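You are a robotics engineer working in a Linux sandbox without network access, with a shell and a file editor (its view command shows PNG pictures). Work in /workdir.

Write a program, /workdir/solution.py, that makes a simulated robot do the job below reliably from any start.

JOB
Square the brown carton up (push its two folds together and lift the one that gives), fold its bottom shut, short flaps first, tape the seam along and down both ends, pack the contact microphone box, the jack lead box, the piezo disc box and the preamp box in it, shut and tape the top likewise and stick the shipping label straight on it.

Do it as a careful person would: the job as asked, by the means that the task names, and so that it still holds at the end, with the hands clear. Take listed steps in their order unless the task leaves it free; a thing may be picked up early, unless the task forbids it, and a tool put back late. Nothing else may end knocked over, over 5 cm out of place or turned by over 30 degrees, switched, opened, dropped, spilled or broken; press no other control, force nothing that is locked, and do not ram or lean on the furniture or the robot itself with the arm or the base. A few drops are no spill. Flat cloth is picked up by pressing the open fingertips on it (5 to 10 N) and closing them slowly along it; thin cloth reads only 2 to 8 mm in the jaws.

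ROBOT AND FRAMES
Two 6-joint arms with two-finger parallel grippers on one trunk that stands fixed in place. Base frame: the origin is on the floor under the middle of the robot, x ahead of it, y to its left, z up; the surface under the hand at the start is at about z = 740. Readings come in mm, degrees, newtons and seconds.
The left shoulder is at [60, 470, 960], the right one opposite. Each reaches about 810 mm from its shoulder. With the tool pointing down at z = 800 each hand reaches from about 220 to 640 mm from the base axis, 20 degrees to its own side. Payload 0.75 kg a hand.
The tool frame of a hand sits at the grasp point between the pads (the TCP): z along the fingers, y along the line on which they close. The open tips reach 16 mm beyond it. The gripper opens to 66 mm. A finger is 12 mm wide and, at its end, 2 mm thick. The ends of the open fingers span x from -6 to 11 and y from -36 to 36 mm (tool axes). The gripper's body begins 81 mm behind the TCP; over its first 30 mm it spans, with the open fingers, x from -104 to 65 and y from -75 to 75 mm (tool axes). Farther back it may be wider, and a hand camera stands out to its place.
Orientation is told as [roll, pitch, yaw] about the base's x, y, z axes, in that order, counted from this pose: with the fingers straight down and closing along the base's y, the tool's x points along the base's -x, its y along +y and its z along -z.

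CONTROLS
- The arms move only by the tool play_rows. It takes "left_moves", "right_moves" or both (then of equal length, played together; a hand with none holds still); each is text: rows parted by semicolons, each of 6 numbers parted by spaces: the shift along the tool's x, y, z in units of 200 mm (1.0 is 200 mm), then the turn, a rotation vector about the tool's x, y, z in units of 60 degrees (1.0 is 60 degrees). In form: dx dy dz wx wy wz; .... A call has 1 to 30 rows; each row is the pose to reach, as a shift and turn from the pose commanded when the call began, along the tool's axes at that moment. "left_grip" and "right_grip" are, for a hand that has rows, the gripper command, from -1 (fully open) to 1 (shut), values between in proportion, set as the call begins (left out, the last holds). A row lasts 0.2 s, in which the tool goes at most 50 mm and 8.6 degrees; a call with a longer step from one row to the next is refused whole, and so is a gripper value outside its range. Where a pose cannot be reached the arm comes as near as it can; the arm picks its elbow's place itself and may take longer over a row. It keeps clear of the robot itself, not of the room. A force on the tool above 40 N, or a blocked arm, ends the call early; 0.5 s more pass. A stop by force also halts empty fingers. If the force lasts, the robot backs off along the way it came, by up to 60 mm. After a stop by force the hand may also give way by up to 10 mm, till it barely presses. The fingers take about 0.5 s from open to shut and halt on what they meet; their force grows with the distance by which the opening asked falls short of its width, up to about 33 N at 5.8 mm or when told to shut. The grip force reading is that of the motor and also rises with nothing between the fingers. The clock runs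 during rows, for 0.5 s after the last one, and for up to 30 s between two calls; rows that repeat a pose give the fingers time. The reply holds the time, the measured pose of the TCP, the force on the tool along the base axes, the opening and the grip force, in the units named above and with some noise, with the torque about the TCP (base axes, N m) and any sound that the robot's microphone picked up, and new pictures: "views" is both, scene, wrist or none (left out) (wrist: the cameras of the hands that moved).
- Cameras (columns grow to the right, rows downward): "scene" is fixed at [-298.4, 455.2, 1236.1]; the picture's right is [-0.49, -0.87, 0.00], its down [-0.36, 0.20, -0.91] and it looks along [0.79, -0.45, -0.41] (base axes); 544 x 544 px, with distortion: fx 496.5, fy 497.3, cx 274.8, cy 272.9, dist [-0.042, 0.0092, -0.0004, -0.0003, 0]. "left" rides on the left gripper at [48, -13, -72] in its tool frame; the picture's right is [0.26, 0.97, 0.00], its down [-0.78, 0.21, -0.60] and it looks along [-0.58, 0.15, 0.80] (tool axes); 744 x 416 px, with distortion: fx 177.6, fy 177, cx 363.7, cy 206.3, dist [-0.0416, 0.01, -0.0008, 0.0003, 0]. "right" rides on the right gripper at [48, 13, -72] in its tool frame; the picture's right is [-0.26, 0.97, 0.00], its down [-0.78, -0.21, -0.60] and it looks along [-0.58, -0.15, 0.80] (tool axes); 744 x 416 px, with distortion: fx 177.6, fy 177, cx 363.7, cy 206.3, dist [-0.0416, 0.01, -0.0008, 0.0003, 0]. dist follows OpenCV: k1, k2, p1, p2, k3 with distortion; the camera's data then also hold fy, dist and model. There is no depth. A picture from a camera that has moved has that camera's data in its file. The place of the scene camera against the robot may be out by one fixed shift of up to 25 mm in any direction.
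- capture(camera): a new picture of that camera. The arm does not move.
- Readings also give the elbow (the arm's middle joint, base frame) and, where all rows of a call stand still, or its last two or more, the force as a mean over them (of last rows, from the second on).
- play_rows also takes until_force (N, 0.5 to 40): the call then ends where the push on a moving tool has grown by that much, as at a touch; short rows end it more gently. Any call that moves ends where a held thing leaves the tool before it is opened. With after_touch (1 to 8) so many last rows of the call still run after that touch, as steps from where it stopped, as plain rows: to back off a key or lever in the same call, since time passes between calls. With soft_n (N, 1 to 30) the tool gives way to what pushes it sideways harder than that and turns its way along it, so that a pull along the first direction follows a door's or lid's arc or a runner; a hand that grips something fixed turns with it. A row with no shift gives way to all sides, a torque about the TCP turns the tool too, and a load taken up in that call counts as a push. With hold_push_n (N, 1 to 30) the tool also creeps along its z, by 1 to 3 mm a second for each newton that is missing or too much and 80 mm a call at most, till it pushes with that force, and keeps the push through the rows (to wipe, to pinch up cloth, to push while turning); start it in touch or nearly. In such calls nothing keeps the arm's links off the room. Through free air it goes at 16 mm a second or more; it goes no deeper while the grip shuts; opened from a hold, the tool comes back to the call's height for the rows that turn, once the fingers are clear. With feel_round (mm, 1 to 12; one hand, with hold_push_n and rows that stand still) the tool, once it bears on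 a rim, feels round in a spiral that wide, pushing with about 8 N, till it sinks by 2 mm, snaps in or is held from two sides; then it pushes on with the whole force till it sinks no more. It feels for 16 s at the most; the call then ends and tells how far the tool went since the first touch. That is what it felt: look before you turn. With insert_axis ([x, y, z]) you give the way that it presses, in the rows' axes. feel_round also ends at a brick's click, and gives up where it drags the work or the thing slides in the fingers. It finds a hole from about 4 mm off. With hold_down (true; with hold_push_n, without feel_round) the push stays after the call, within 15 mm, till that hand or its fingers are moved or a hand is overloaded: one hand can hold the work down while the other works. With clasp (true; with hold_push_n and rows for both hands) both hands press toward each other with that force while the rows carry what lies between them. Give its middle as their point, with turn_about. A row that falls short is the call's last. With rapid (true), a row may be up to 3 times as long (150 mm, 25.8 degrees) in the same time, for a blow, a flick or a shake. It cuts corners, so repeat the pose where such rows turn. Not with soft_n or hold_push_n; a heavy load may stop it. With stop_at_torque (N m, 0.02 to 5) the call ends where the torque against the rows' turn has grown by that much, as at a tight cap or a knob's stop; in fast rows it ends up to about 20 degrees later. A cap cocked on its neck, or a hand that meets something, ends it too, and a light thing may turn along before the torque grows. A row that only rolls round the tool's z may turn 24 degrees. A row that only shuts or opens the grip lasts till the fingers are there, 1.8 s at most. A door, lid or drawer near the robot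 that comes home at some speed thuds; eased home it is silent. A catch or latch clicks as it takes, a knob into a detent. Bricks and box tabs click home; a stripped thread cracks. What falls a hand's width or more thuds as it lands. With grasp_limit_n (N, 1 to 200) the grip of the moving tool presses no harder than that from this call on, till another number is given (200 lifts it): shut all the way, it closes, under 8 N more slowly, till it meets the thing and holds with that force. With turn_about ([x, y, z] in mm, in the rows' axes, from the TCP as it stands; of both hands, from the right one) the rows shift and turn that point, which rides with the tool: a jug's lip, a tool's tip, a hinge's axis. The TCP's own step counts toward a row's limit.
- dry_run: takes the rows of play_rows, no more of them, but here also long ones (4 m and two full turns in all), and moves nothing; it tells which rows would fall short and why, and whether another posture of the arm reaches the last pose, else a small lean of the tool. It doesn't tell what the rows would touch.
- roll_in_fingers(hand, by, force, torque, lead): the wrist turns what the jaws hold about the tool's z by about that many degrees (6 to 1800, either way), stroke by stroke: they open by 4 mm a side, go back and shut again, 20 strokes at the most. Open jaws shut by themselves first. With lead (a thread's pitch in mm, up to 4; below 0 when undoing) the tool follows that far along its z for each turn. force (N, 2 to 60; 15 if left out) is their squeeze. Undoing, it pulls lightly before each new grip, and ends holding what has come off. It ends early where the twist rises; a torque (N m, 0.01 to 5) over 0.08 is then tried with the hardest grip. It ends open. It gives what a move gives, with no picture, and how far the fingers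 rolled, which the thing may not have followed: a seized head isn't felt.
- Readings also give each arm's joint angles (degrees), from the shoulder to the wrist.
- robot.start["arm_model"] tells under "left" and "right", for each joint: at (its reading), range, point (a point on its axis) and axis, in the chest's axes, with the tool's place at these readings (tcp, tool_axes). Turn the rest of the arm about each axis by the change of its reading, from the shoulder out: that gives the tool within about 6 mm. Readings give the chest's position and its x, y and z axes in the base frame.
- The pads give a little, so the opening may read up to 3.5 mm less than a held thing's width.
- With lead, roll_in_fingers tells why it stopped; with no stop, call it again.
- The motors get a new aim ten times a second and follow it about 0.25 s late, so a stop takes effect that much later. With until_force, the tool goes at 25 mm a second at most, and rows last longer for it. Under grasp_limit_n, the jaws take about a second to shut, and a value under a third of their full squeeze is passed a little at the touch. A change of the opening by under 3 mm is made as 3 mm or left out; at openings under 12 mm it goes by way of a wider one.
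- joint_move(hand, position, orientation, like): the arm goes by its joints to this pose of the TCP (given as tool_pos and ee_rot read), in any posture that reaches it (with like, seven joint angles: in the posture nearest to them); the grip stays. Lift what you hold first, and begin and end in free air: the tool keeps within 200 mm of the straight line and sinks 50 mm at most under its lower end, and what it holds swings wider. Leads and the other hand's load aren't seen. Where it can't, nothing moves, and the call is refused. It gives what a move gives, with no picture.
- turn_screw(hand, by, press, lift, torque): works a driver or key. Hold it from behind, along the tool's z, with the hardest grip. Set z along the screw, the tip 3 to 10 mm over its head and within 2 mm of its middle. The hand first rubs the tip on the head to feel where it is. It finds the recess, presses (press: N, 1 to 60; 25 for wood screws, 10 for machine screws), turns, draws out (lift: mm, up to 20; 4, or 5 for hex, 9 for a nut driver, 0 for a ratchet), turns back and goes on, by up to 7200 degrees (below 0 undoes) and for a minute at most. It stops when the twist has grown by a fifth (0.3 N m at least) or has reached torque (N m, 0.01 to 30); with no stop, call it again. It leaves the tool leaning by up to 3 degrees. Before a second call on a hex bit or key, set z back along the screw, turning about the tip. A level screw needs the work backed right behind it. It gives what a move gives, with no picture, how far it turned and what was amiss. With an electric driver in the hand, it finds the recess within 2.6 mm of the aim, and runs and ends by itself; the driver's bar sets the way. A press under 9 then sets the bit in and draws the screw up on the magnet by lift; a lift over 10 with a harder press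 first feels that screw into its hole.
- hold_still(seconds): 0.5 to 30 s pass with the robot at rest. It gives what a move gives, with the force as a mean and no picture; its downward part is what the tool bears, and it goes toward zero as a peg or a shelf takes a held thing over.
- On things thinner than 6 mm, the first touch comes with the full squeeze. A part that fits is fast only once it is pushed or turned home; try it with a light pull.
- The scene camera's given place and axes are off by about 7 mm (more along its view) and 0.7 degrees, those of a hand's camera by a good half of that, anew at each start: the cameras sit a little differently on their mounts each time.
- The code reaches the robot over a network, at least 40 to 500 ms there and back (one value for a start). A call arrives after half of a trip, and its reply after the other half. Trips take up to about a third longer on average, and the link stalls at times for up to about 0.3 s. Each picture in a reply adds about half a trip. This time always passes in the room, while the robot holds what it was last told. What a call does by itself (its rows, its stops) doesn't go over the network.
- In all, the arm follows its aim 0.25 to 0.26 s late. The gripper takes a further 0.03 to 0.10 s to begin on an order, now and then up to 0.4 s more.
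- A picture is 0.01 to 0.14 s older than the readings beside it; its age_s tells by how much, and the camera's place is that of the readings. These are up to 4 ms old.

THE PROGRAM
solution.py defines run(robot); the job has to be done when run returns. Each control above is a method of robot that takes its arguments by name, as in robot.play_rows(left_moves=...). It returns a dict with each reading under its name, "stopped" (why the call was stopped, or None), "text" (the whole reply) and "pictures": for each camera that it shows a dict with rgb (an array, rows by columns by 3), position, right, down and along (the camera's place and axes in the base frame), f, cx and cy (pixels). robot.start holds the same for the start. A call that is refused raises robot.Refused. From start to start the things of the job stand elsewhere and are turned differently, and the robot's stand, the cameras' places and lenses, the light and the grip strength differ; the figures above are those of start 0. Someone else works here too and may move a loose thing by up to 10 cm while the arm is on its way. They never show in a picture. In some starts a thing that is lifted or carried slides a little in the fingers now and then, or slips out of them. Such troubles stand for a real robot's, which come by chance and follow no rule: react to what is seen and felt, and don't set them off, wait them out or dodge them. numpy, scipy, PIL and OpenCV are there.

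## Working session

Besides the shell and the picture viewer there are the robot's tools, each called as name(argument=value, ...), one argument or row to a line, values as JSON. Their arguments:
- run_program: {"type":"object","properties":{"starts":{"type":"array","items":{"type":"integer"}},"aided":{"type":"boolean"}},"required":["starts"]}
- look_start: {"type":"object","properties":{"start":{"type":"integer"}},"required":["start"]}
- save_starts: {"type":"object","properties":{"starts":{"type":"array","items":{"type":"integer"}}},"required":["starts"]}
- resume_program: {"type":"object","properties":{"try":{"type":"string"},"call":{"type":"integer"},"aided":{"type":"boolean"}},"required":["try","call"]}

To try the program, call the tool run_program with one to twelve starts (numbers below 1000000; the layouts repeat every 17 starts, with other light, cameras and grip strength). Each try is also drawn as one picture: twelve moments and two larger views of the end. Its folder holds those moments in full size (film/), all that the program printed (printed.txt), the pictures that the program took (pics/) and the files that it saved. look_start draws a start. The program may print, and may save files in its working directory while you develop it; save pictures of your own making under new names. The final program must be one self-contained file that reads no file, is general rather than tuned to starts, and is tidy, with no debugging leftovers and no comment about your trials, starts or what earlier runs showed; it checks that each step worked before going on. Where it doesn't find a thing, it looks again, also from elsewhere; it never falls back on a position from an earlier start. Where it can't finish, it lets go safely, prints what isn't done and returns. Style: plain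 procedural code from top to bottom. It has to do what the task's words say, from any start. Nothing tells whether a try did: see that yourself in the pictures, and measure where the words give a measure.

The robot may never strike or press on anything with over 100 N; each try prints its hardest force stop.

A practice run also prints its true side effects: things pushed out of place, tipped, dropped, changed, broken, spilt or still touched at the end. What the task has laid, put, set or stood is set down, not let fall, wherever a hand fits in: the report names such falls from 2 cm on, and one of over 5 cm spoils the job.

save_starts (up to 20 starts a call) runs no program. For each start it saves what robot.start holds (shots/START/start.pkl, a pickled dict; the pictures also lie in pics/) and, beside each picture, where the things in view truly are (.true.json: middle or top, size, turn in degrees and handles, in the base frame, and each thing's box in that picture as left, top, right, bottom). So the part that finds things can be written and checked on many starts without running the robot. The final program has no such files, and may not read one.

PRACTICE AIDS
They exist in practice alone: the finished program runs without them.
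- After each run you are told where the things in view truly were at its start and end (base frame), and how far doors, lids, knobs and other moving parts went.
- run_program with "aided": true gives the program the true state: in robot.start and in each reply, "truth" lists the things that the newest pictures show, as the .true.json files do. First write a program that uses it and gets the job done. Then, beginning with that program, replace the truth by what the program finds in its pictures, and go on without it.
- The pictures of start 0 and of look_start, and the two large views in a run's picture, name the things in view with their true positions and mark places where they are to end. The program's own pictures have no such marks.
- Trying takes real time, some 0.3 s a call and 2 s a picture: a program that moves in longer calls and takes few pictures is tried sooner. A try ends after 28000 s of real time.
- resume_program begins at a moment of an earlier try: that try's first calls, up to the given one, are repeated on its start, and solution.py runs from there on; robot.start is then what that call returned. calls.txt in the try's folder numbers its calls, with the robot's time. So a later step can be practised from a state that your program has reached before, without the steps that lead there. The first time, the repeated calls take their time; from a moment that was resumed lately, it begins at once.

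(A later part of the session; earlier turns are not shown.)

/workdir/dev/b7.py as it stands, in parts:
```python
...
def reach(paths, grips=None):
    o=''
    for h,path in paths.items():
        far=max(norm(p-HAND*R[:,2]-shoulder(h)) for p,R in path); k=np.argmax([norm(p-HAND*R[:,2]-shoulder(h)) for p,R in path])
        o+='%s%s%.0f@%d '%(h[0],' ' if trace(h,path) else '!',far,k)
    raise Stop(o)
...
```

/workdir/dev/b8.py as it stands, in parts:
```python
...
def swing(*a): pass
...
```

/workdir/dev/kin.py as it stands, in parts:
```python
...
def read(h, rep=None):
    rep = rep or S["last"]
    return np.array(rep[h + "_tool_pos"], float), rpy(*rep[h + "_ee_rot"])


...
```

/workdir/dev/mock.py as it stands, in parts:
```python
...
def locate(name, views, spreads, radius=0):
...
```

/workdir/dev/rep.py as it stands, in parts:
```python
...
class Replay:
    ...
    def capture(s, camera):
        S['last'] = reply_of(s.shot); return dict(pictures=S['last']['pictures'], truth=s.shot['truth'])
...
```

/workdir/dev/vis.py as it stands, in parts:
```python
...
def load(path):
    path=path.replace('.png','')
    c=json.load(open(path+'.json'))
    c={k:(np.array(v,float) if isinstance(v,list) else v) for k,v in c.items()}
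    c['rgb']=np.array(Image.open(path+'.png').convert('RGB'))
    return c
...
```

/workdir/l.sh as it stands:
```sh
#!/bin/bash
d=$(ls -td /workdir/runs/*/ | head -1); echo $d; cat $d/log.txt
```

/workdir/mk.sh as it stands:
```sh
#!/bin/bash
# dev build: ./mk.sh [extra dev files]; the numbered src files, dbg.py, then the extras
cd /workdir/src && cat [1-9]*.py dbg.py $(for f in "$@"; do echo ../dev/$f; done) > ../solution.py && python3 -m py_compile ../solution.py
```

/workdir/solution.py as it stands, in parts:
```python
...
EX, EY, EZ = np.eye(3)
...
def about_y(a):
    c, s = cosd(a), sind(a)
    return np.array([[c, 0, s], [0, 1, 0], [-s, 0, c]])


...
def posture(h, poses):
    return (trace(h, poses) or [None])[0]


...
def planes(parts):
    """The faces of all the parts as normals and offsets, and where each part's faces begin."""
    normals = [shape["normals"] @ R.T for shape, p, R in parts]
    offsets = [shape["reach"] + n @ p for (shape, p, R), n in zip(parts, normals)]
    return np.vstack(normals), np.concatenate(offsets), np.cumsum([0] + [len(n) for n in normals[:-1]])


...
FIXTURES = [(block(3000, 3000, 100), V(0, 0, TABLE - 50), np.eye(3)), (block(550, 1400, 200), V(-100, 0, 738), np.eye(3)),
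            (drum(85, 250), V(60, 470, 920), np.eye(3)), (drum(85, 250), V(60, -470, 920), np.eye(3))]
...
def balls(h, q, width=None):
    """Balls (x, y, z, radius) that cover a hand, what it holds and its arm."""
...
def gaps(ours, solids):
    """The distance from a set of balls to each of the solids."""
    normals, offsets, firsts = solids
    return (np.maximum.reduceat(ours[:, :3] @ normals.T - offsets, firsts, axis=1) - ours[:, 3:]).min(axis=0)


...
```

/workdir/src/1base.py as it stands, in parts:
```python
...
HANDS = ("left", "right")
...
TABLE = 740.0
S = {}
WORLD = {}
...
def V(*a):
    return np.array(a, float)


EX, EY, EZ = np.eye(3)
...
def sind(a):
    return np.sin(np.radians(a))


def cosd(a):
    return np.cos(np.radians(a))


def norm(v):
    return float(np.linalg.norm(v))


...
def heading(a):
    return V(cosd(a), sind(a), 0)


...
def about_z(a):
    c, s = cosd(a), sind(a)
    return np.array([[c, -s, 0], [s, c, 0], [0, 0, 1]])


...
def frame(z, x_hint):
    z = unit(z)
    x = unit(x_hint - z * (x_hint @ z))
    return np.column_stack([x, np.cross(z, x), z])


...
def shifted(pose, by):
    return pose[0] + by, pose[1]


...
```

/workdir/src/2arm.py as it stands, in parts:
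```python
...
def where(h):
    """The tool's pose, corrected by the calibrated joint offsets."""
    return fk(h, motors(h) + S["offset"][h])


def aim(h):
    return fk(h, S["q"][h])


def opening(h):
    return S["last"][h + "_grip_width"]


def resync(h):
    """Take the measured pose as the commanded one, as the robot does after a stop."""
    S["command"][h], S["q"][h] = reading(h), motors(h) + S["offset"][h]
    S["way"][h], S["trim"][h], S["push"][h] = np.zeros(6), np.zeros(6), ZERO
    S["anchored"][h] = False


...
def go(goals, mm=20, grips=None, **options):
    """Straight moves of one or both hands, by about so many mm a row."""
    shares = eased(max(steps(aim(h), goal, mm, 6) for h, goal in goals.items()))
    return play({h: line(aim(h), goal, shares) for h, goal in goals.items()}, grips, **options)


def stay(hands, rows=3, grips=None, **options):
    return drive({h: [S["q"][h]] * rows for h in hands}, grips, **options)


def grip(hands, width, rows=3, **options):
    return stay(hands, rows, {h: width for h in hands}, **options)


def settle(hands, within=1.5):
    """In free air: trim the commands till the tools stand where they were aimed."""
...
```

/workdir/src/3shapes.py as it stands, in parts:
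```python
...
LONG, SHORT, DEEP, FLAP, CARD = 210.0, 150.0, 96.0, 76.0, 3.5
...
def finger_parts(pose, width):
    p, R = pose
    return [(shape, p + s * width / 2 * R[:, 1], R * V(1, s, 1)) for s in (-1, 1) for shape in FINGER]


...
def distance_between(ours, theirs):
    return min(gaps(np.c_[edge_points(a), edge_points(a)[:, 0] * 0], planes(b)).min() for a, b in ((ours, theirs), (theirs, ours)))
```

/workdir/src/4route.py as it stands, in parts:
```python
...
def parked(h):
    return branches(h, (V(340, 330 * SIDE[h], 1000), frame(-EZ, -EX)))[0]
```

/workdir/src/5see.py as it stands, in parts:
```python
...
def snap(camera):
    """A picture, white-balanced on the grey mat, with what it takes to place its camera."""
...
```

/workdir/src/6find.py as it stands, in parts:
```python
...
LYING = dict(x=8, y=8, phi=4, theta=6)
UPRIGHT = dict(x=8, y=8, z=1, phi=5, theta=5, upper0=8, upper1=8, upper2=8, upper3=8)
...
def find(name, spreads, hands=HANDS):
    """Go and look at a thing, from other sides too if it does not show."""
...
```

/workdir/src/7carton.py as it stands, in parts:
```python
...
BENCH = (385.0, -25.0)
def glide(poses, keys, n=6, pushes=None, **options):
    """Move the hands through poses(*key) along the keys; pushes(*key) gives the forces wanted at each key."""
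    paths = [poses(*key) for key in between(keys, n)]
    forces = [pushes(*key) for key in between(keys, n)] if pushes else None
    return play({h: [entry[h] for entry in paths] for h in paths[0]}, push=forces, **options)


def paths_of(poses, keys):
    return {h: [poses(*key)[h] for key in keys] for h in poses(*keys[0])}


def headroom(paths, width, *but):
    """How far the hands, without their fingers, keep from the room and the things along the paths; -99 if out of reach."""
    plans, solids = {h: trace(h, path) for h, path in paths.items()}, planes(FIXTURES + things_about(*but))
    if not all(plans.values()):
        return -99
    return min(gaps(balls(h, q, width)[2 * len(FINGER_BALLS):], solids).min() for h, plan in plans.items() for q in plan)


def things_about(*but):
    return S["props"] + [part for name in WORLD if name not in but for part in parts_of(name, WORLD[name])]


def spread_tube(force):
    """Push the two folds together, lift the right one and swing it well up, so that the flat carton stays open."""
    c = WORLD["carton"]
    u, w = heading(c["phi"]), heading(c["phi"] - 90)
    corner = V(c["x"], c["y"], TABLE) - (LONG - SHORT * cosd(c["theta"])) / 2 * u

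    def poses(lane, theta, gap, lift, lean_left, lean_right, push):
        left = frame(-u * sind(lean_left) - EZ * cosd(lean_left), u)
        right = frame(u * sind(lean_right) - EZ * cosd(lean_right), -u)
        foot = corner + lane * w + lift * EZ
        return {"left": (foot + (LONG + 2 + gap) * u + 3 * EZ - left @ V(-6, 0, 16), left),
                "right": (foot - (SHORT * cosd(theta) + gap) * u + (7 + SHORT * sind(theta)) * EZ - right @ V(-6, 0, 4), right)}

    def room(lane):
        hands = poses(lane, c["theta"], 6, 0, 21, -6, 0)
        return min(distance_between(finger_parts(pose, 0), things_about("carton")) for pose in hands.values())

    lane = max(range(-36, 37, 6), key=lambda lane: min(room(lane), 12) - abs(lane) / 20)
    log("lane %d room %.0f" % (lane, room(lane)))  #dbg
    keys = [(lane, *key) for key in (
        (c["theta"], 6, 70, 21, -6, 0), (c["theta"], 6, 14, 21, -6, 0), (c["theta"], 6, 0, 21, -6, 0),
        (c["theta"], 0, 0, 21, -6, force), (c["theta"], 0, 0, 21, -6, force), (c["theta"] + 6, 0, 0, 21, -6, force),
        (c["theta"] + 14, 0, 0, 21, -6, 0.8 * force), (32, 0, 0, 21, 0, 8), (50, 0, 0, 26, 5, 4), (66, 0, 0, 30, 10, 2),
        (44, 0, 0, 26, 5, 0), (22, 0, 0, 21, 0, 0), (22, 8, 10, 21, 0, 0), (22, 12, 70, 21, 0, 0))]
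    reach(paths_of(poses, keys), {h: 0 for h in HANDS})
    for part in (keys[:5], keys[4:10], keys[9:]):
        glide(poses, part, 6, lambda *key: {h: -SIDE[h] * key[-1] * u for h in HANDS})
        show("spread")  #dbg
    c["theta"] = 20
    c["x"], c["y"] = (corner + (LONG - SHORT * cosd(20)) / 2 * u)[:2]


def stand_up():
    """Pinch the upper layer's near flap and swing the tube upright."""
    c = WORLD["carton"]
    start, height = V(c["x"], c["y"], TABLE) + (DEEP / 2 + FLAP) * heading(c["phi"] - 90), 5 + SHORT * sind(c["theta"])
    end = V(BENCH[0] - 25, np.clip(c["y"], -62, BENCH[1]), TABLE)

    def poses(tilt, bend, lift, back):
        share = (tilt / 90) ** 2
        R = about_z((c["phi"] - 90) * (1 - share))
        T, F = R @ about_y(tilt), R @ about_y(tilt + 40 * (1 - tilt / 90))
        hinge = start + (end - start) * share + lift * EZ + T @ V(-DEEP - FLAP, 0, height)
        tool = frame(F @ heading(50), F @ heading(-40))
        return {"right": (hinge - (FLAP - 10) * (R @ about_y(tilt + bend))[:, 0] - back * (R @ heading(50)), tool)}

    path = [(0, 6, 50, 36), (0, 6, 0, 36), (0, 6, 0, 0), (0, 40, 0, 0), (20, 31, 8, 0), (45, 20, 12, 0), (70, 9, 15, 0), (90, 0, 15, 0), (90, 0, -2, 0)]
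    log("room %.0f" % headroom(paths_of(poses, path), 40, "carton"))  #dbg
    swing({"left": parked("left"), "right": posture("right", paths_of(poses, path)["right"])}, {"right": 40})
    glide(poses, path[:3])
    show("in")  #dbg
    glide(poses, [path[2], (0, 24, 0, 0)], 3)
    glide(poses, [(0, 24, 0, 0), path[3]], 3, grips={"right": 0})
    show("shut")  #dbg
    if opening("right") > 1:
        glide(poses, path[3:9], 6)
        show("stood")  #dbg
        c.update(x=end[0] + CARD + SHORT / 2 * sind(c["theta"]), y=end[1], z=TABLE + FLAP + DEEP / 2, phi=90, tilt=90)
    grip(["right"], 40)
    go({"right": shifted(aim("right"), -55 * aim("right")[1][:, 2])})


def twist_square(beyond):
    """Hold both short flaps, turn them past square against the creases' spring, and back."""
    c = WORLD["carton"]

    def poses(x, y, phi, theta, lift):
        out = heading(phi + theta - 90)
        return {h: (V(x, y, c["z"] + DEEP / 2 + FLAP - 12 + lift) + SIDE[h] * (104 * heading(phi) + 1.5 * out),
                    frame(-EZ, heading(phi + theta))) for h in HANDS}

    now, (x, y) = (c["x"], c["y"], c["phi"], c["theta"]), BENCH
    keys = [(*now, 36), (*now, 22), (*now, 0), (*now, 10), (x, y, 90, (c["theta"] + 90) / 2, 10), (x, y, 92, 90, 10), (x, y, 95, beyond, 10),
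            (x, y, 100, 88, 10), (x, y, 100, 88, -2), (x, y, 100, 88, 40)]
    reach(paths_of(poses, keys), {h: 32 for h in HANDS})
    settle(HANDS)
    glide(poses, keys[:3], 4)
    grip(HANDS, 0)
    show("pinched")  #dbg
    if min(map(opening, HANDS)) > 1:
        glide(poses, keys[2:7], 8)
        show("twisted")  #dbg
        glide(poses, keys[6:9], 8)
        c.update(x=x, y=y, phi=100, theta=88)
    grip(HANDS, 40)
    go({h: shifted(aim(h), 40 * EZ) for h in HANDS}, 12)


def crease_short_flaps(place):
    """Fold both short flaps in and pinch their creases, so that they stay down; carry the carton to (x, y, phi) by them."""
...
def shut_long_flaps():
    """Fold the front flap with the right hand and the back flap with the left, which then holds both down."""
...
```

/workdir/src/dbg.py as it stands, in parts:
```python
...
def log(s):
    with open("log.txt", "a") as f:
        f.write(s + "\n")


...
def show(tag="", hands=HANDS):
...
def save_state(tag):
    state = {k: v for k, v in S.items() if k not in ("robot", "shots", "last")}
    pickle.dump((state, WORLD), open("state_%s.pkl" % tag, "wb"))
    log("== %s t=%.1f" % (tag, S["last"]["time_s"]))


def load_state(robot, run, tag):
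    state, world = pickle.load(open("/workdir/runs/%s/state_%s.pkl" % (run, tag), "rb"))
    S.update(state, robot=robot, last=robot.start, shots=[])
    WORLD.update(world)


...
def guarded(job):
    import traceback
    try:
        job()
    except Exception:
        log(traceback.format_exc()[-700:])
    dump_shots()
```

```bash
cd /workdir && cat > dev/f3.py <<'EOF'
def run(robot):
    load_state(robot, "056_start0", "surveyed")
    def job():
        for ll, lr in ((22, 13), (22, -6), (22, 5), (22, 21), (19, 13), (26, 13), (22, 17)):
            find("carton", LYING)
            c = WORLD["carton"]; u, w = heading(c["phi"]), heading(c["phi"] - 90)
            B = V(c["x"], c["y"], 0) - 30 * u - 20 * w
            L, R = frame(-u * sind(ll) - EZ * cosd(ll), u), frame(u * sind(lr) - EZ * cosd(lr), -u)
            K = V(-1.5, 0, 16)
            def poses(gap, up, lift, f, dl, dr):
                return {"left": (B + (210 + gap) * u + (740 + 10 * sind(ll) + up) * EZ - L @ K, L), "right": (B - (150 + gap + 11 * sind(max(18 - lr, 0))) * u + (740 + 10 * sind(max(lr, 0)) + up + lift) * EZ - R @ K, R)}
            keys = [(6, 60, 0, 0, 0, 0), (6, 8, 0, 0, 0, 0), (4, 0, 0, 0, 2, 2), (0, 0, 0, 3, 3, 2), (0, 0, 0, 7, 4, 0), (0, 0, 9, 7, 4, 0)]
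            P = lambda *k: {"left": -k[3] * u - k[4] * EZ, "right": k[3] * u - k[5] * EZ}
            def tips(tag):
                t = {h: where(h)[0] + where(h)[1] @ K for h in HANDS}
                r = robot.capture(camera="scene"); T = {x["name"]: x for x in r["truth"]}
                th = [T[k]["now"] for k in ("brown carton left wall", "brown carton right wall") if k in T] + [180 - T[k]["now"] for k in ["brown carton back wall"] if k in T]
                log("   %s zl %.1f zr %.1f span %.1f F %s %s th %s tilt %s" % (tag, t["left"][2], t["right"][2], norm(t["left"] - t["right"]), np.round(S["last"]["left_ft_force"]), np.round(S["last"]["right_ft_force"]), th[:1], T.get("brown carton", {}).get("tilt")))
                return th[0] if th else 0
            log("TRY %s %s" % (ll, lr))
            reach(paths_of(poses, keys), {h: 0 for h in HANDS})
            glide(poses, keys[:2], 6, P); settle(HANDS, 0.8)
            glide(poses, keys[1:], 4, P); th = tips("7")
            last = keys[-1]
            for f in (10, 13, 16, 19, 22):
                if th > 3.5: break
                k = (0, 0, 9, f, 4, 0)
                glide(poses, [last, k], 4, P); last = k
                th = tips(f)
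            glide(poses, [last, (0, 0, 0, 6, 2, 0), (0, 0, 0, 0, 0, 0), (8, 2, 0, 0, 0, 0), (8, 60, 0, 0, 0, 0)], 5, P)
    guarded(job)
EOF
./mk.sh f3.py
```

```text
(no output)
```

resume_program(
  try="056_start0",
  call=43,
  aided=true,
)

```text
start 0: the program ran to its end; ended at 292 s after 144 calls; force stops 0; side effects: pk gun was pushed out of place; picture: runs/058_start0/film.png
truly, at the start (base frame, mm): brown carton middle [424.0, 85.0, 742.0], turned -90.0 degrees; contact microphone box middle [418.0, 416.0, 767.0], turned 76.0 degrees; brown carton inside top [382.0, 85.0, 818.0], turned -90.0 degrees; jack lead box middle [453.0, 251.0, 764.0], turned -176.0 degrees; piezo disc box middle [603.0, 314.0, 762.0], turned 47.0 degrees; preamp box middle [312.0, 270.0, 766.0], turned 41.0 degrees; shipping label middle [427.0, -441.0, 815.0], turned -84.0 degrees; brown carton back bottom flap middle [338.0, -65.0, 751.0], turned to 0.0 degrees (shut 90.0, open 0.0); brown carton back wall middle [425.0, -65.0, 751.0], turned to 178.0 degrees (shut 90.0, open 0.0); brown carton right bottom flap middle [342.0, -95.0, 744.0], turned to -0.0 degrees (shut 90.0, open 0.0); brown carton front bottom flap middle [338.0, 85.0, 742.0], turned to 0.0 degrees (shut 90.0, open 0.0); brown carton left bottom flap middle [342.0, 115.0, 748.0], turned to 0.0 degrees (shut 90.0, open 0.0); brown carton back top flap middle [511.0, -65.0, 751.0], turned to 0.0 degrees (shut 90.0, open 0.0); brown carton left wall middle [424.0, 115.0, 748.0], turned to 2.0 degrees (shut 90.0, open 0.0); brown carton front top flap middle [511.0, 85.0, 742.0], turned to 0.0 degrees (shut 90.0, open 0.0); brown carton left top flap middle [507.0, 115.0,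 748.0], turned to 0.0 degrees (shut 90.0, open 0.0)
truly, at the end (base frame, mm): brown carton middle [445.0, 75.0, 742.0], turned -86.0 degrees; contact microphone box middle [418.0, 416.0, 767.0], turned 76.0 degrees; brown carton inside top [403.0, 72.0, 818.0], turned -86.0 degrees; jack lead box middle [477.0, 262.0, 765.0], turned -176.0 degrees; piezo disc box middle [603.0, 314.0, 762.0], turned 47.0 degrees; preamp box middle [312.0, 270.0, 766.0], turned 41.0 degrees; shipping label middle [427.0, -441.0, 815.0], turned -85.0 degrees; brown carton left wall middle [442.0, 105.0, 748.0], turned to 2.0 degrees (shut 90.0, open 0.0); brown carton right wall middle [458.0, -104.0, 744.0], turned to 2.0 degrees (shut 90.0, open 0.0); red tape gun middle [445.0, -329.0, 769.0], turned 2.0 degrees; brown carton left bottom flap middle [360.0, 99.0, 748.0], turned to 0.0 degrees (shut 90.0, open 0.0); brown carton right bottom flap middle [376.0, -110.0, 744.0], turned to 0.0 degrees (shut 90.0, open 0.0); brown carton back wall middle [456.0, -74.0, 751.0], turned to 178.0 degrees (shut 90.0, open 0.0); brown carton left top flap middle [525.0, 112.0, 748.0], turned to 0.0 degrees (shut 90.0, open 0.0); brown carton right top flap middle [540.0, -98.0, 745.0], turned to 0.3 degrees (shut 90.0, open 0.0); brown carton back bottom flap middle [370.0, -80.0, 751.0], turned to 0.1 degrees (shut 90.0, open 0.0)
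truly, parts that move: brown carton back bottom flap turns from 90 (shut) to 0 (open) degrees: 0 at the start, 0 to 0.1 on the way, 0.1 at the end; brown carton back wall turns from 90 (shut) to 0 (open) degrees: 178 at the start, 172.7 to 178 on the way, 178 at the end; brown carton right bottom flap turns from 90 (shut) to 0 (open) degrees: -0 at the start, -0 to 0.1 on the way, 0 at the end; brown carton front bottom flap turns from 90 (shut) to 0 (open) degrees: 0 at the start, 0 to 0.4 on the way, 0.4 at the end; brown carton left bottom flap turns from 90 (shut) to 0 (open) degrees: 0 at the start, 0 to 0 on the way, 0 at the end; brown carton back top flap turns from 90 (shut) to 0 (open) degrees: 0 at the start, 0 to 0 on the way, 0 at the end; brown carton left wall turns from 90 (shut) to 0 (open) degrees: 2 at the start, 2 to 7.3 on the way, 2 at the end; brown carton front top flap turns from 90 (shut) to 0 (open) degrees: 0 at the start, 0 to 0.1 on the way, 0.1 at the end
```

```bash
cd /workdir && ./l.sh | cut -c1-120
```

```text
/workdir/runs/058_start0/
  see#3 carton 0.98 [422,8,0] phi 90 th 2 0/0/0/0 || [424,10,746] yaw -90 tilt 0 phi 90 th 2 b 0/0/0/-0 t 0/0/0/?
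TRY 22 13
   7 zl 744.0 zr 751.2 span 361.4 F [-8. 14.  9.] [ 1. -7. -6.] th [2.0] tilt 1
   10 zl 743.7 zr 753.4 span 360.7 F [-4. 15.  8.] [ 3. -9. -6.] th [2.0] tilt 2
   13 zl 743.6 zr 753.5 span 361.0 F [-9. 21. 12.] [  1. -13.  -6.] th [2.0] tilt 2
   16 zl 743.8 zr 754.7 span 360.8 F [-4. 21.  9.] [  1. -17.  -5.] th [2.0] tilt 2
   19 zl 744.2 zr 754.8 span 360.8 F [-7. 24.  7.] [ -0. -21.  -5.] th [2.0] tilt 2
   22 zl 744.0 zr 756.5 span 359.8 F [-9. 29.  9.] [  4. -22.  -3.] th [7.3] tilt 0
  see#6 carton 0.96 [428,7,0] phi 91 th 2 0/0/0/0 || [430,9,746] yaw -89 tilt 0 th 2 b 0/0/0/0 t 0/0/0/?
TRY 22 -6
   7 zl 744.3 zr 750.1 span 365.1 F [-4. 12.  9.] [ 2. -9. -6.] th [2.0] tilt 1
   10 zl 744.3 zr 752.2 span 365.4 F [-4. 16.  9.] [  3. -12.  -4.] th [2.0] tilt 2
   13 zl 743.8 zr 752.5 span 364.9 F [-4. 19.  7.] [  3. -14.  -4.] th [2.0] tilt 2
   16 zl 743.9 zr 753.2 span 364.3 F [-5. 22.  8.] [  5. -14.  -4.] th [7.0] tilt 0
  see#9 carton 0.96 [433,8,0] phi 92 th 2 0/0/0/0 || [434,9,746] yaw -88 tilt 0 th 2 b 0/0/0/0 t 0/-0/0/?
TRY 22 5
   7 zl 743.9 zr 747.3 span 363.6 F [-9. 16. 11.] [ 0. -8. -6.] th [2.0] tilt 1
   10 zl 744.3 zr 748.9 span 363.0 F [-6. 16.  8.] [ 4. -8. -6.] th [2.0] tilt 1
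   13 zl 743.8 zr 751.0 span 362.6 F [-6. 19.  7.] [ -0. -16.  -5.] th [6.1] tilt 0
  see#12 carton 0.97 [436,9,0] phi 92 th 2 0/0/0/0 || [438,10,746] yaw -88 tilt 0 th 2 b 0/0/0/0 t 0/-0/0/?
TRY 22 21
   7 zl 743.8 zr 750.6 span 360.5 F [-7. 12.  8.] [ 5. -4. -7.] th [2.0] tilt 1
   10 zl 744.3 zr 750.5 span 360.7 F [-2. 12.  5.] [ 1. -8. -6.] th [2.0] tilt 1
   13 zl 744.2 zr 751.8 span 359.9 F [-6. 15.  7.] [  4. -10.  -4.] th [2.0] tilt 1
   16 zl 743.6 zr 751.7 span 360.4 F [-4. 20.  4.] [  3. -14.  -5.] th [2.0] tilt 1
   19 zl 743.8 zr 752.9 span 360.1 F [-7. 22.  3.] [  3. -17.  -4.] th [2.0] tilt 2
   22 zl 744.2 zr 753.0 span 359.6 F [-5. 25.  5.] [  2. -22.  -4.] th [2.0] tilt 2
  see#15 carton 0.98 [439,6,0] phi 93 th 2 0/0/0/0 || [441,8,746] yaw -87 tilt 0 th 2 b 0/0/0/0 t 0/-0/0/?
TRY 19 13
   7 zl 743.4 zr 752.6 span 361.8 F [-6. 14.  9.] [ 2. -8. -6.] th [2.0] tilt 2
   10 zl 743.7 zr 754.4 span 360.9 F [-9. 17.  8.] [  0. -12.  -6.] th [2.0] tilt 2
   13 zl 743.5 zr 755.7 span 361.0 F [-7. 18. 10.] [  6. -10.  -4.] th [2.0] tilt 2
   16 zl 743.3 zr 756.6 span 360.2 F [-8. 23.  8.] [  7. -14.  -5.] th [2.0] tilt 2
   19 zl 743.3 zr 757.4 span 360.8 F [-10.  26.   8.] [  4. -20.  -4.] th [2.0] tilt 2
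   22 zl 742.8 zr 758.3 span 360.9 F [-7. 27.  8.] [  2. -24.  -4.] th [2.0] tilt 2
  see#18 carton 0.95 [447,5,0] phi 94 th 2 0/0/0/0 || [450,7,746] yaw -86 tilt 0 th 2 b 0/0/0/-0 t 0/0/0/?
TRY 26 13
   7 zl 744.7 zr 747.6 span 361.2 F [-2.  5.  2.] [ 1. -0. -6.] th [2.0] tilt 1
   10 zl 744.5 zr 747.8 span 361.2 F [-7.  7.  4.] [ 0. -4. -6.] th [2.0] tilt 1
   13 zl 745.0 zr 749.0 span 360.5 F [-3. 10.  2.] [-1. -8. -5.] th [2.0] tilt 1
   16 zl 744.9 zr 749.6 span 360.4 F [-4. 12.  3.] [ 3. -9. -5.] th [2.0] tilt 1
   19 zl 745.0 zr 749.7 span 360.3 F [-1. 14.  2.] [  3. -13.  -5.] th [2.0] tilt 1
   22 zl 745.1 zr 750.6 span 360.1 F [-3. 19.  1.] [  1. -17.  -5.] th [5.3] tilt 0
  see#21 carton 0.96 [448,3,0] phi 94 th 2 0/0/0/0 || [450,4,746] yaw -86 tilt 0 phi 94 th 2 b 0/0/?/-0 t 0/0/0/?
TRY 22 17
   7 zl 743.8 zr 749.4 span 361.3 F [-3.  3.  4.] [ 5.  2. -7.] th [2.0] tilt 0
   10 zl 743.9 zr 749.2 span 361.7 F [-3.  5.  4.] [ 4. -2. -6.] th [2.0] tilt 0
   13 zl 744.1 zr 750.3 span 361.3 F [-3.  9.  3.] [ 5. -4. -4.] th [2.0] tilt 0
   16 zl 744.1 zr 750.4 span 361.2 F [-1. 11.  2.] [  2. -10.  -4.] th [2.6] tilt 0
   19 zl 744.6 zr 750.3 span 360.6 F [-3. 16.  2.] [  7. -10.  -4.] th [3.3] tilt 0
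   22 zl 743.8 zr 751.2 span 360.5 F [-2. 18.  3.] [  5. -16.  -5.] th [3.5] tilt 0
```

```bash
cd /workdir && grep -h "gun\|label\|jack" runs/056_start0/log.txt | cut -c1-150; grep -l "tape gun" shots/0/pics/*.true.json; python3 - <<'EOF'
import pickle
for r in ("056_start0","057_start0","058_start0"):
    try: sh=pickle.load(open(f"/workdir/runs/{r}/shots.pkl","rb"))
    except Exception as e: print(r,e); continue
    last=None
    for s in sh:
        for t in s["truth"] or []:
            if t["name"] in("red tape gun",) and t["centre"]!=last:
                last=t["centre"]; print(r, round(s["t"],1), t["centre"], t["yaw"])
EOF
```

```text
  see#26 jack l 0.92* [453,249,764] phi 94 tilt 11 || err [0, -2, 0] yaw 0 tilt 11
  see#26 gun 0.81* [471,-251,770] phi 9 tilt 0 || err [-1, -1, 1] yaw 1 tilt 0
  see#26 label 0.95 [423,-443,816] phi 5 tilt 0 || err [-4, -2, 1] yaw -1 tilt 0
056_start0 4.7 [439.0, -264.0, 769.0] 8.0
057_start0 231.4 [476.0, -307.0, 769.0] 3.0
058_start0 265.2 [446.0, -327.0, 769.0] 0.0
```

View /workdir/runs/058_start0/film.png

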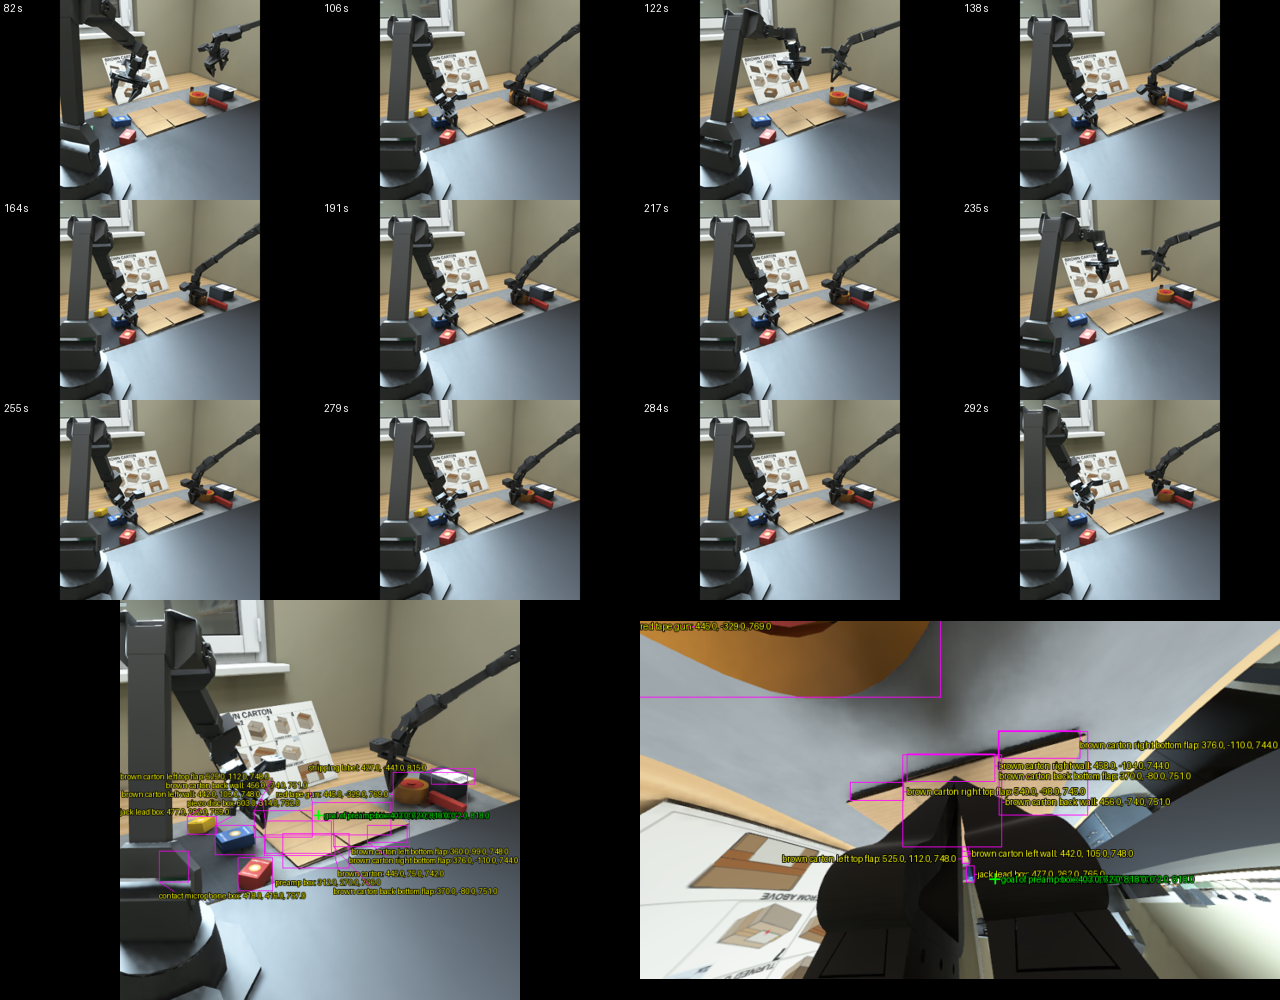

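```bash
cd /workdir
python3 - <<'EOF'
import re
s=open('src/7carton.py').read()
a=s.index('def spread_tube'); b=s.index('def stand_up')
new='''def spread_tube(force):
    """Push the two folds together, lift the right one and, if it gives, swing it well up so that the tube stays open."""
    c = WORLD["carton"]
    u, w, flat = heading(c["phi"]), heading(c["phi"] - 90), c["theta"]
    corner = V(c["x"], c["y"], TABLE) - (LONG - SHORT * cosd(flat)) / 2 * u
    edges = {"left": V(-1.5, 0, 16), "right": V(-5.5, 0, 4)}

    def poses(lane, theta, gap, lift, lean_left, lean_right, *forces):
        left = frame(-u * sind(lean_left) - EZ * cosd(lean_left), u)
        right = frame(u * sind(lean_right) - EZ * cosd(lean_right), -u)
        foot = corner + lane * w + lift * EZ
        return {"left": (foot + (LONG + gap) * u + 10 * sind(lean_left) * EZ - left @ edges["left"], left),
                "right": (foot - (SHORT * cosd(theta) + gap) * u + (7 + SHORT * sind(theta)) * EZ - right @ edges["right"], right)}

    def pushes(*key):
        return {"left": -key[-2] * u - key[-1] * EZ, "right": key[-2] * u}

    def room(lane):
        hands = poses(lane, flat, 5, 0, 25, -2)
        return min(distance_between(finger_parts(pose, 0), things_about("carton")) for pose in hands.values())

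    def span():
        return norm(np.subtract(*[where(h)[0] + where(h)[1] @ edges[h] for h in HANDS]))

    lane = max(range(-36, 37, 6), key=lambda lane: min(room(lane), 10) - abs(lane) / 20)
    log("lane %d room %.0f" % (lane, room(lane)))  #dbg
    down, push, lift, swing_up, back = ([(lane, *key) for key in keys] for keys in (
        [(flat, 5, 70, 25, -2, 0, 0), (flat, 5, 14, 25, -2, 0, 0)],
        [(flat, 5, 0, 25, -2, 0, 2), (flat, 0, 0, 25, -2, 4, 4), (flat, 0, 0, 25, -2, force, 5)],
        [(flat + 4, 0, 0, 25, -2, force, 5), (flat + 10, 0, 0, 25, -2, force, 5), (flat + 24, 0, 0, 25, -2, 0.6 * force, 4)],
        [(48, 0, 0, 27, 3, 5, 3), (66, 0, 0, 30, 8, 2, 2), (44, 0, 0, 27, 3, 0, 0), (22, 0, 0, 25, -2, 0, 0), (22, 6, 10, 25, -2, 0, 0)],
        [(flat, 0, 0, 25, -2, 5, 2), (flat, 3, 0, 25, -2, 0, 0)]))
    reach(paths_of(poses, down + push + lift + swing_up), {h: 0 for h in HANDS})
    glide(poses, down, 5)
    settle(HANDS)
    if glide(poses, down[-1:] + push, 4, pushes) and span() > LONG + SHORT - 8:
        before = span()
        show("pushed %.1f" % before)  #dbg
        if glide(poses, push[-1:] + lift, 5, pushes):
            show("lifted %.1f" % span())  #dbg
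            gave = 4 < before - span() < 30
            glide(poses, lift[-1:] + (swing_up if gave else back), 6, pushes)
            if gave:
                c.update(zip("xy", corner + (LONG - SHORT * cosd(20)) / 2 * u), theta=20)
    withdraw(HANDS, 70 * EZ)


'''
s=s[:a]+new+s[b:]
s=s.replace('''def paths_of(''','''def withdraw(hands, by):
    """Let go of any push and move the hands away."""
    for h in hands:
        resync(h)
    go({h: shifted(aim(h), by) for h in hands}, 15)


def paths_of(''')
open('src/7carton.py','w').write(s)
EOF
cat > dev/f2.py <<'EOF'
def run(robot):
    load_state(robot, "056_start0", "surveyed")
    def job():
        c = WORLD["carton"]
        spread_tube(19); find("carton", LYING); save_state("spread")
        assert c["theta"] > 12
        stand_up(); find("carton", UPRIGHT); save_state("stood")
        twist_square(141); find("carton", UPRIGHT); save_state("square")
        crease_short_flaps((*BENCH, 135)); find("carton", UPRIGHT); save_state("creased")
        shut_long_flaps(); locate("carton", [snap(k) for k in ("left", "right", "scene")], UPRIGHT); save_state("shut")
    guarded(job)
EOF
./mk.sh f2.py
```

```text
(no output)
```

resume_program(
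  try="056_start0",
  call=43,
  aided=true,
)

```text
start 0: the program ran to its end; ended at 127 s after 22 calls; force stops 0; side effects: none; picture: runs/059_start0/film.png
truly, at the start (base frame, mm): brown carton middle [424.0, 85.0, 742.0], turned -90.0 degrees; contact microphone box middle [418.0, 416.0, 767.0], turned 76.0 degrees; brown carton inside top [382.0, 85.0, 818.0], turned -90.0 degrees; jack lead box middle [453.0, 251.0, 764.0], turned -176.0 degrees; piezo disc box middle [603.0, 314.0, 762.0], turned 47.0 degrees; preamp box middle [312.0, 270.0, 766.0], turned 41.0 degrees; shipping label middle [427.0, -441.0, 815.0], turned -84.0 degrees; brown carton back bottom flap middle [338.0, -65.0, 751.0], turned to 0.0 degrees (shut 90.0, open 0.0); brown carton back wall middle [425.0, -65.0, 751.0], turned to 178.0 degrees (shut 90.0, open 0.0); brown carton right bottom flap middle [342.0, -95.0, 744.0], turned to -0.0 degrees (shut 90.0, open 0.0); brown carton front bottom flap middle [338.0, 85.0, 742.0], turned to 0.0 degrees (shut 90.0, open 0.0); brown carton left bottom flap middle [342.0, 115.0, 748.0], turned to 0.0 degrees (shut 90.0, open 0.0); brown carton back top flap middle [511.0, -65.0, 751.0], turned to 0.0 degrees (shut 90.0, open 0.0); brown carton left wall middle [424.0, 115.0, 748.0], turned to 2.0 degrees (shut 90.0, open 0.0); brown carton front top flap middle [511.0, 85.0, 742.0], turned to 0.0 degrees (shut 90.0, open 0.0); brown carton left top flap middle [507.0, 115.0, 748.0], turned to 0.0 degrees (shut 90.0, open 0.0)
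truly, at the end (base frame, mm): brown carton middle [423.0, 84.0, 742.0], turned -90.0 degrees; contact microphone box middle [418.0, 416.0, 767.0], turned 76.0 degrees; brown carton inside top [381.0, 84.0, 818.0], turned -90.0 degrees; jack lead box middle [453.0, 251.0, 764.0], turned -176.0 degrees; piezo disc box middle [603.0, 314.0, 762.0], turned 47.0 degrees; preamp box middle [312.0, 270.0, 766.0], turned 41.0 degrees; shipping label middle [427.0, -441.0, 815.0], turned -84.0 degrees; brown carton back bottom flap middle [337.0, -57.0, 797.0], turned to 0.0 degrees (shut 90.0, open 0.0); brown carton right bottom flap middle [341.0, -92.0, 768.0], turned to 0.1 degrees (shut 90.0, open 0.0); brown carton back wall middle [423.0, -57.0, 797.0], turned to 159.9 degrees (shut 90.0, open 0.0); brown carton front bottom flap middle [336.0, 84.0, 742.0], turned to 0.1 degrees (shut 90.0, open 0.0); brown carton left bottom flap middle [340.0, 119.0, 771.0], turned to 0.0 degrees (shut 90.0, open 0.0); brown carton left wall middle [423.0, 119.0, 771.0], turned to 20.1 degrees (shut 90.0, open 0.0); brown carton back top flap middle [509.0, -56.0, 797.0], turned to 0.0 degrees (shut 90.0, open 0.0); brown carton left top flap middle [505.0, 120.0, 771.0], turned to 0.0 degrees (shut 90.0, open 0.0); brown carton front top flap middle [509.0, 84.0, 742.0], turned to 0.0 degrees (shut 90.0, open 0.0)
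truly, parts that move: brown carton back bottom flap turns from 90 (shut) to 0 (open) degrees: 0 at the start, 0 to 0 on the way, 0 at the end; brown carton back wall turns from 90 (shut) to 0 (open) degrees: 178 at the start, 152.6 to 178 on the way, 159.9 at the end; brown carton right bottom flap turns from 90 (shut) to 0 (open) degrees: -0 at the start, -0 to 0.1 on the way, 0.1 at the end; brown carton front bottom flap turns from 90 (shut) to 0 (open) degrees: 0 at the start, 0 to 0.1 on the way, 0.1 at the end; brown carton left bottom flap turns from 90 (shut) to 0 (open) degrees: 0 at the start, 0 to 0 on the way, 0 at the end; brown carton back top flap turns from 90 (shut) to 0 (open) degrees: 0 at the start, 0 to 0 on the way, 0 at the end; brown carton left wall turns from 90 (shut) to 0 (open) degrees: 2 at the start, 2 to 27.4 on the way, 20.1 at the end; brown carton front top flap turns from 90 (shut) to 0 (open) degrees: 0 at the start, 0 to 0 on the way, 0 at the end
```

```bash
cd /workdir && ./l.sh | cut -c1-190
```

```text
/workdir/runs/059_start0/
lane -36 room 11
pushed 358.7 t=94.4 | l [392,199,758] off [4,2,0] F [-4,23,6] w 0.0 | r [392,-173,759] off [6,3,2] F [-5,-24,3] w 0.0
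lifted 351.5 t=98.1 | l [392,199,758] off [5,2,0] F [0,14,7] w 0.0 | r [394,-158,822] off [8,3,5] F [1,-11,-3] w 0.0
  see#3 carton 0.96 [420,12,0] phi 90 th 20 0/0/0/0 || [423,14,770] yaw -90 tilt 0 phi 90 th 20 b 0/0/0/0 t 0/0/?/-0
== spread t=112.1
room -1
   !! 117.9 right hand out of reach, approached as far as the arm can: row 2 (row 2: the arm would meet the robot's body; short by 7.0 mm and 0.0 degrees)
in t=117.9 | l [342,330,999] off [2,0,-1] F [6,-4,1] w 0.0 | r [282,-15,845] off [-25,-27,41] F [-1,-3,3] w 40.0
shut t=120.5 | l [342,331,999] off [2,1,-1] F [5,-4,1] w 0.0 | r [296,-15,882] off [-25,-27,43] F [0,1,-7] w 0.0
   !! 125.7 right hand out of reach, approached as far as the arm can: row 6 (row 6: the arm can't take that pose from this posture; short by 8.0 mm and 5.0 degrees)
  see#6 carton 0.96 [421,13,0] phi 90 th 20 0/-0/0/-1 || [423,14,770] yaw -90 tilt 0 phi 90 th 20 b 0/0/0/0 t 0/0/0/-0
== stood t=125.7
ution.py", line 1199, in guarded
    job()
    ~~~^^
  File "solution.py", line 1212, in job
    twist_square(141); find("carton", UPRIGHT); save_state("square")
    ~~~~~~~~~~~~^^^^^
  File "solution.py", line 1008, in twist_square
    reach(paths_of(poses, keys), {h: 32 for h in HANDS})
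    ~~~~~^^^^^^^^^^^^^^^^^^^^^^^^^^^^^^^^^^^^^^^^^^^^^^^
  File "solution.py", line 541, in reach
    swing({h: posture(h, path) for h, path in paths.items()}, grips)
    ~~~~~^^^^^^^^^^^^^^^^^^^^^^^^^^^^^^^^^^^^^^^^^^^^^^^^^^^^^^^^^^^
  File "solution.py", line 521, in swing
    raise Failed("the %s arm has no posture for the next step" % h)
<run_path>.Failed: the left arm has no posture for the next step
```

```bash
cd /workdir && cat > dev/c1.py <<'EOF'
import sys, pickle
exec(open("/workdir/solution.py").read())
state, world = pickle.load(open("/workdir/runs/059_start0/state_spread.pkl","rb")); S.update(state); WORLD.update(world)
S["last"]={"left_grip_width":66,"right_grip_width":66}
c=WORLD["carton"]
slab=planes(FIXTURES[1:2])
F=about_y(40); R=frame(F@heading(50),F@heading(-40))
q=posture("right",[(V(282,-15,845),R)])
b=balls("right",q,40); g=[gaps(x[None],slab)[0] for x in b]; print("blocked pose room",np.round(min(g)),np.argmin(g), b[np.argmin(g)].round())
for pitch in (40,45,50):
  for skew in (-20,0,15,30,50):
    out=[]
    for w in (40,66):
      for flip in (1,-1):
        F=about_y(pitch); R=frame(F@heading(skew),flip*F@heading(skew-90))
        n=F@EZ
        tipp=V(c["x"]-124+10,c["y"],740+5+150*sind(20)-12)
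        rs=[]
        for back in (0,20):
            p=tipp-back*EX+n*w/2-16*R[:,2]
            q=posture("right",[(p,R)])
            if q is None: rs.append(None); continue
            b=balls("right",q,w); g=[gaps(x[None],slab)[0] for x in b]
            rs.append((int(min(g)),int(np.argmin(g))))
        out.append(rs)
    print(pitch,skew,out)
EOF
python3 dev/c1.py; grep -n "" runs/059_start0/calls.txt | sed -n 44,66p | cut -c1-60 | tr '\n' ';'
```

```text
blocked pose room -2.0 16 [199. -89. 842.  26.]
40 -20 [[(1, 16), (-18, 16)], [(1, 12), (-18, 12)], [(9, 16), (-10, 16)], [(9, 12), (-10, 12)]]
40 0 [[(-3, 16), (-23, 16)], [(-3, 12), (-23, 12)], [(4, 16), (-15, 16)], [(4, 12), (-15, 12)]]
40 15 [[(0, 16), (-20, 16)], [(0, 12), (-20, 12)], [(7, 16), (-12, 16)], [(7, 12), (-12, 12)]]
40 30 [[(7, 20), (-12, 16)], [(7, 20), (-12, 12)], [(16, 16), (-3, 16)], [(16, 12), (-3, 12)]]
40 50 [[(10, 22), (2, 21)], [(10, 22), (2, 21)], [(20, 22), (12, 21)], [(20, 22), (12, 21)]]
45 -20 [[(5, 16), (-14, 16)], [(5, 12), (-14, 12)], [(14, 16), (-5, 16)], [(14, 12), (-5, 12)]]
45 0 [[(0, 16), (-19, 16)], [(0, 12), (-19, 12)], [(9, 16), (-10, 16)], [(9, 12), (-10, 12)]]
45 15 [[(3, 16), (-16, 16)], [(3, 12), (-16, 12)], [(12, 16), (-7, 16)], [(12, 12), (-7, 12)]]
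45 30 [[(11, 16), (-8, 16)], [(11, 12), (-8, 12)], [(20, 16), (0, 16)], [(20, 12), (0, 12)]]
45 50 [[(18, 22), (8, 16)], [(18, 22), (8, 12)], [(27, 22), (18, 16)], [(27, 22), (18, 12)]]
50 -20 [[(9, 16), (-10, 16)], [(9, 12), (-10, 12)], [(19, 16), (0, 16)], [(19, 12), (0, 12)]]
50 0 [[(5, 16), (-14, 16)], [(5, 12), (-14, 12)], [(15, 16), (-4, 16)], [(15, 12), (-4, 12)]]
50 15 [[(8, 16), (-11, 16)], [(8, 12), (-11, 12)], [(18, 16), (-1, 16)], [(18, 12), (-1, 12)]]
50 30 [[(15, 16), (-4, 16)], [(15, 12), (-4, 12)], [(25, 16), (5, 16)], [(25, 12), (5, 12)]]
50 50 [[(25, 22), (11, 16)], [(25, 22), (11, 12)], [(33, 22), (21, 16)], [(33, 22), (21, 12)]]
44:44 89.6 s play_rows;45:45 91.3 s play_rows;46:46 94.4 s play_rows;47:47 98.1 s play_rows;48:48 104.8 s play_rows;49:49 106.9 s play_rows;50:50 107.8 s joint_move;51:51 108.8 s joint_move;52:52 112.1 s play_rows;53:53 112.2 s capture;54:54 112.6 s capture;55:55 112.9 s capture;56:56 116.7 s play_rows;57:57 117.9 s play_rows;58:58 119.2 s play_rows;59:59 120.5 s play_rows;60:60 122.0 s play_rows;61:61 123.7 s play_rows;62:62 125.7 s play_rows;63:63 125.9 s capture;64:64 126.2 s capture;65:65 126.5 s capture;
```

```bash
cd /workdir && python3 - <<'EOF'
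s=open('src/7carton.py').read()
a=s.index('def stand_up'); b=s.index('def twist_square')
new='''def stand_up():
    """Pinch the upper layer's near flap and swing the tube upright about its far end."""
    c = WORLD["carton"]
    start, height = V(c["x"], c["y"], TABLE) + (DEEP / 2 + FLAP) * heading(c["phi"] - 90), 5 + SHORT * sind(c["theta"])
    end = V(BENCH[0] - 25, np.clip(c["y"], -62, BENCH[1]), TABLE)

    def poses(tilt, lift, back):
        share = (tilt / 90) ** 2
        R = about_z((c["phi"] - 90) * (1 - share))
        flap = R @ about_y(45 + tilt / 2)
        hinge = start + (end - start) * share + lift * EZ + R @ about_y(tilt) @ V(-DEEP - FLAP, 0, height)
        return {"right": (hinge - (FLAP - 8) * flap[:, 0] - back * R[:, 0], frame(flap @ heading(50), flap @ heading(-40)))}

    path = [(0, 10, 20), (0, -38, 20), (0, -38, 0), (0, 0, 0), (20, 6, 0), (45, 10, 0), (70, 14, 0), (90, 14, 0), (90, -2, 0)]
    log("room %.0f" % headroom(paths_of(poses, path), 62, "carton"))  #dbg
    swing({"left": parked("left"), "right": posture("right", paths_of(poses, path)["right"])}, {"right": 62})
    if glide(poses, path[:3], 5):
        show("in")  #dbg
        glide(poses, path[2:4], 3, grips={"right": 0})
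        stay(["right"])
        show("shut")  #dbg
        if opening("right") > 1 and glide(poses, path[3:], 6):
            show("stood")  #dbg
            c.update(x=end[0] + CARD + SHORT / 2 * sind(c["theta"]), y=end[1], z=TABLE + FLAP + DEEP / 2, phi=90, tilt=90)
    grip(["right"], 40)
    withdraw(["right"], -55 * aim("right")[1][:, 2])


'''
s=s[:a]+new+s[b:]
open('src/7carton.py','w').write(s)
EOF
cat > dev/f2.py <<'EOF'
def run(robot):
    load_state(robot, "059_start0", "spread")
    def job():
        c = WORLD["carton"]
        stand_up(); assert c["tilt"]; find("carton", UPRIGHT); save_state("stood")
        twist_square(141); find("carton", UPRIGHT); save_state("square")
        crease_short_flaps((*BENCH, 135)); find("carton", UPRIGHT); save_state("creased")
        shut_long_flaps(); locate("carton", [snap(k) for k in ("left", "right", "scene")], UPRIGHT); save_state("shut")
    guarded(job)
EOF
./mk.sh f2.py; sed -i 's/log(traceback.format_exc()\[-700:\])/log(" | ".join(l.strip() for l in traceback.format_exc().splitlines()[-12:] if "~~" not in l and "^^" not in l and "File" not in l)[-400:])/' src/dbg.py; ./mk.sh f2.py
```

```text
(no output)
```

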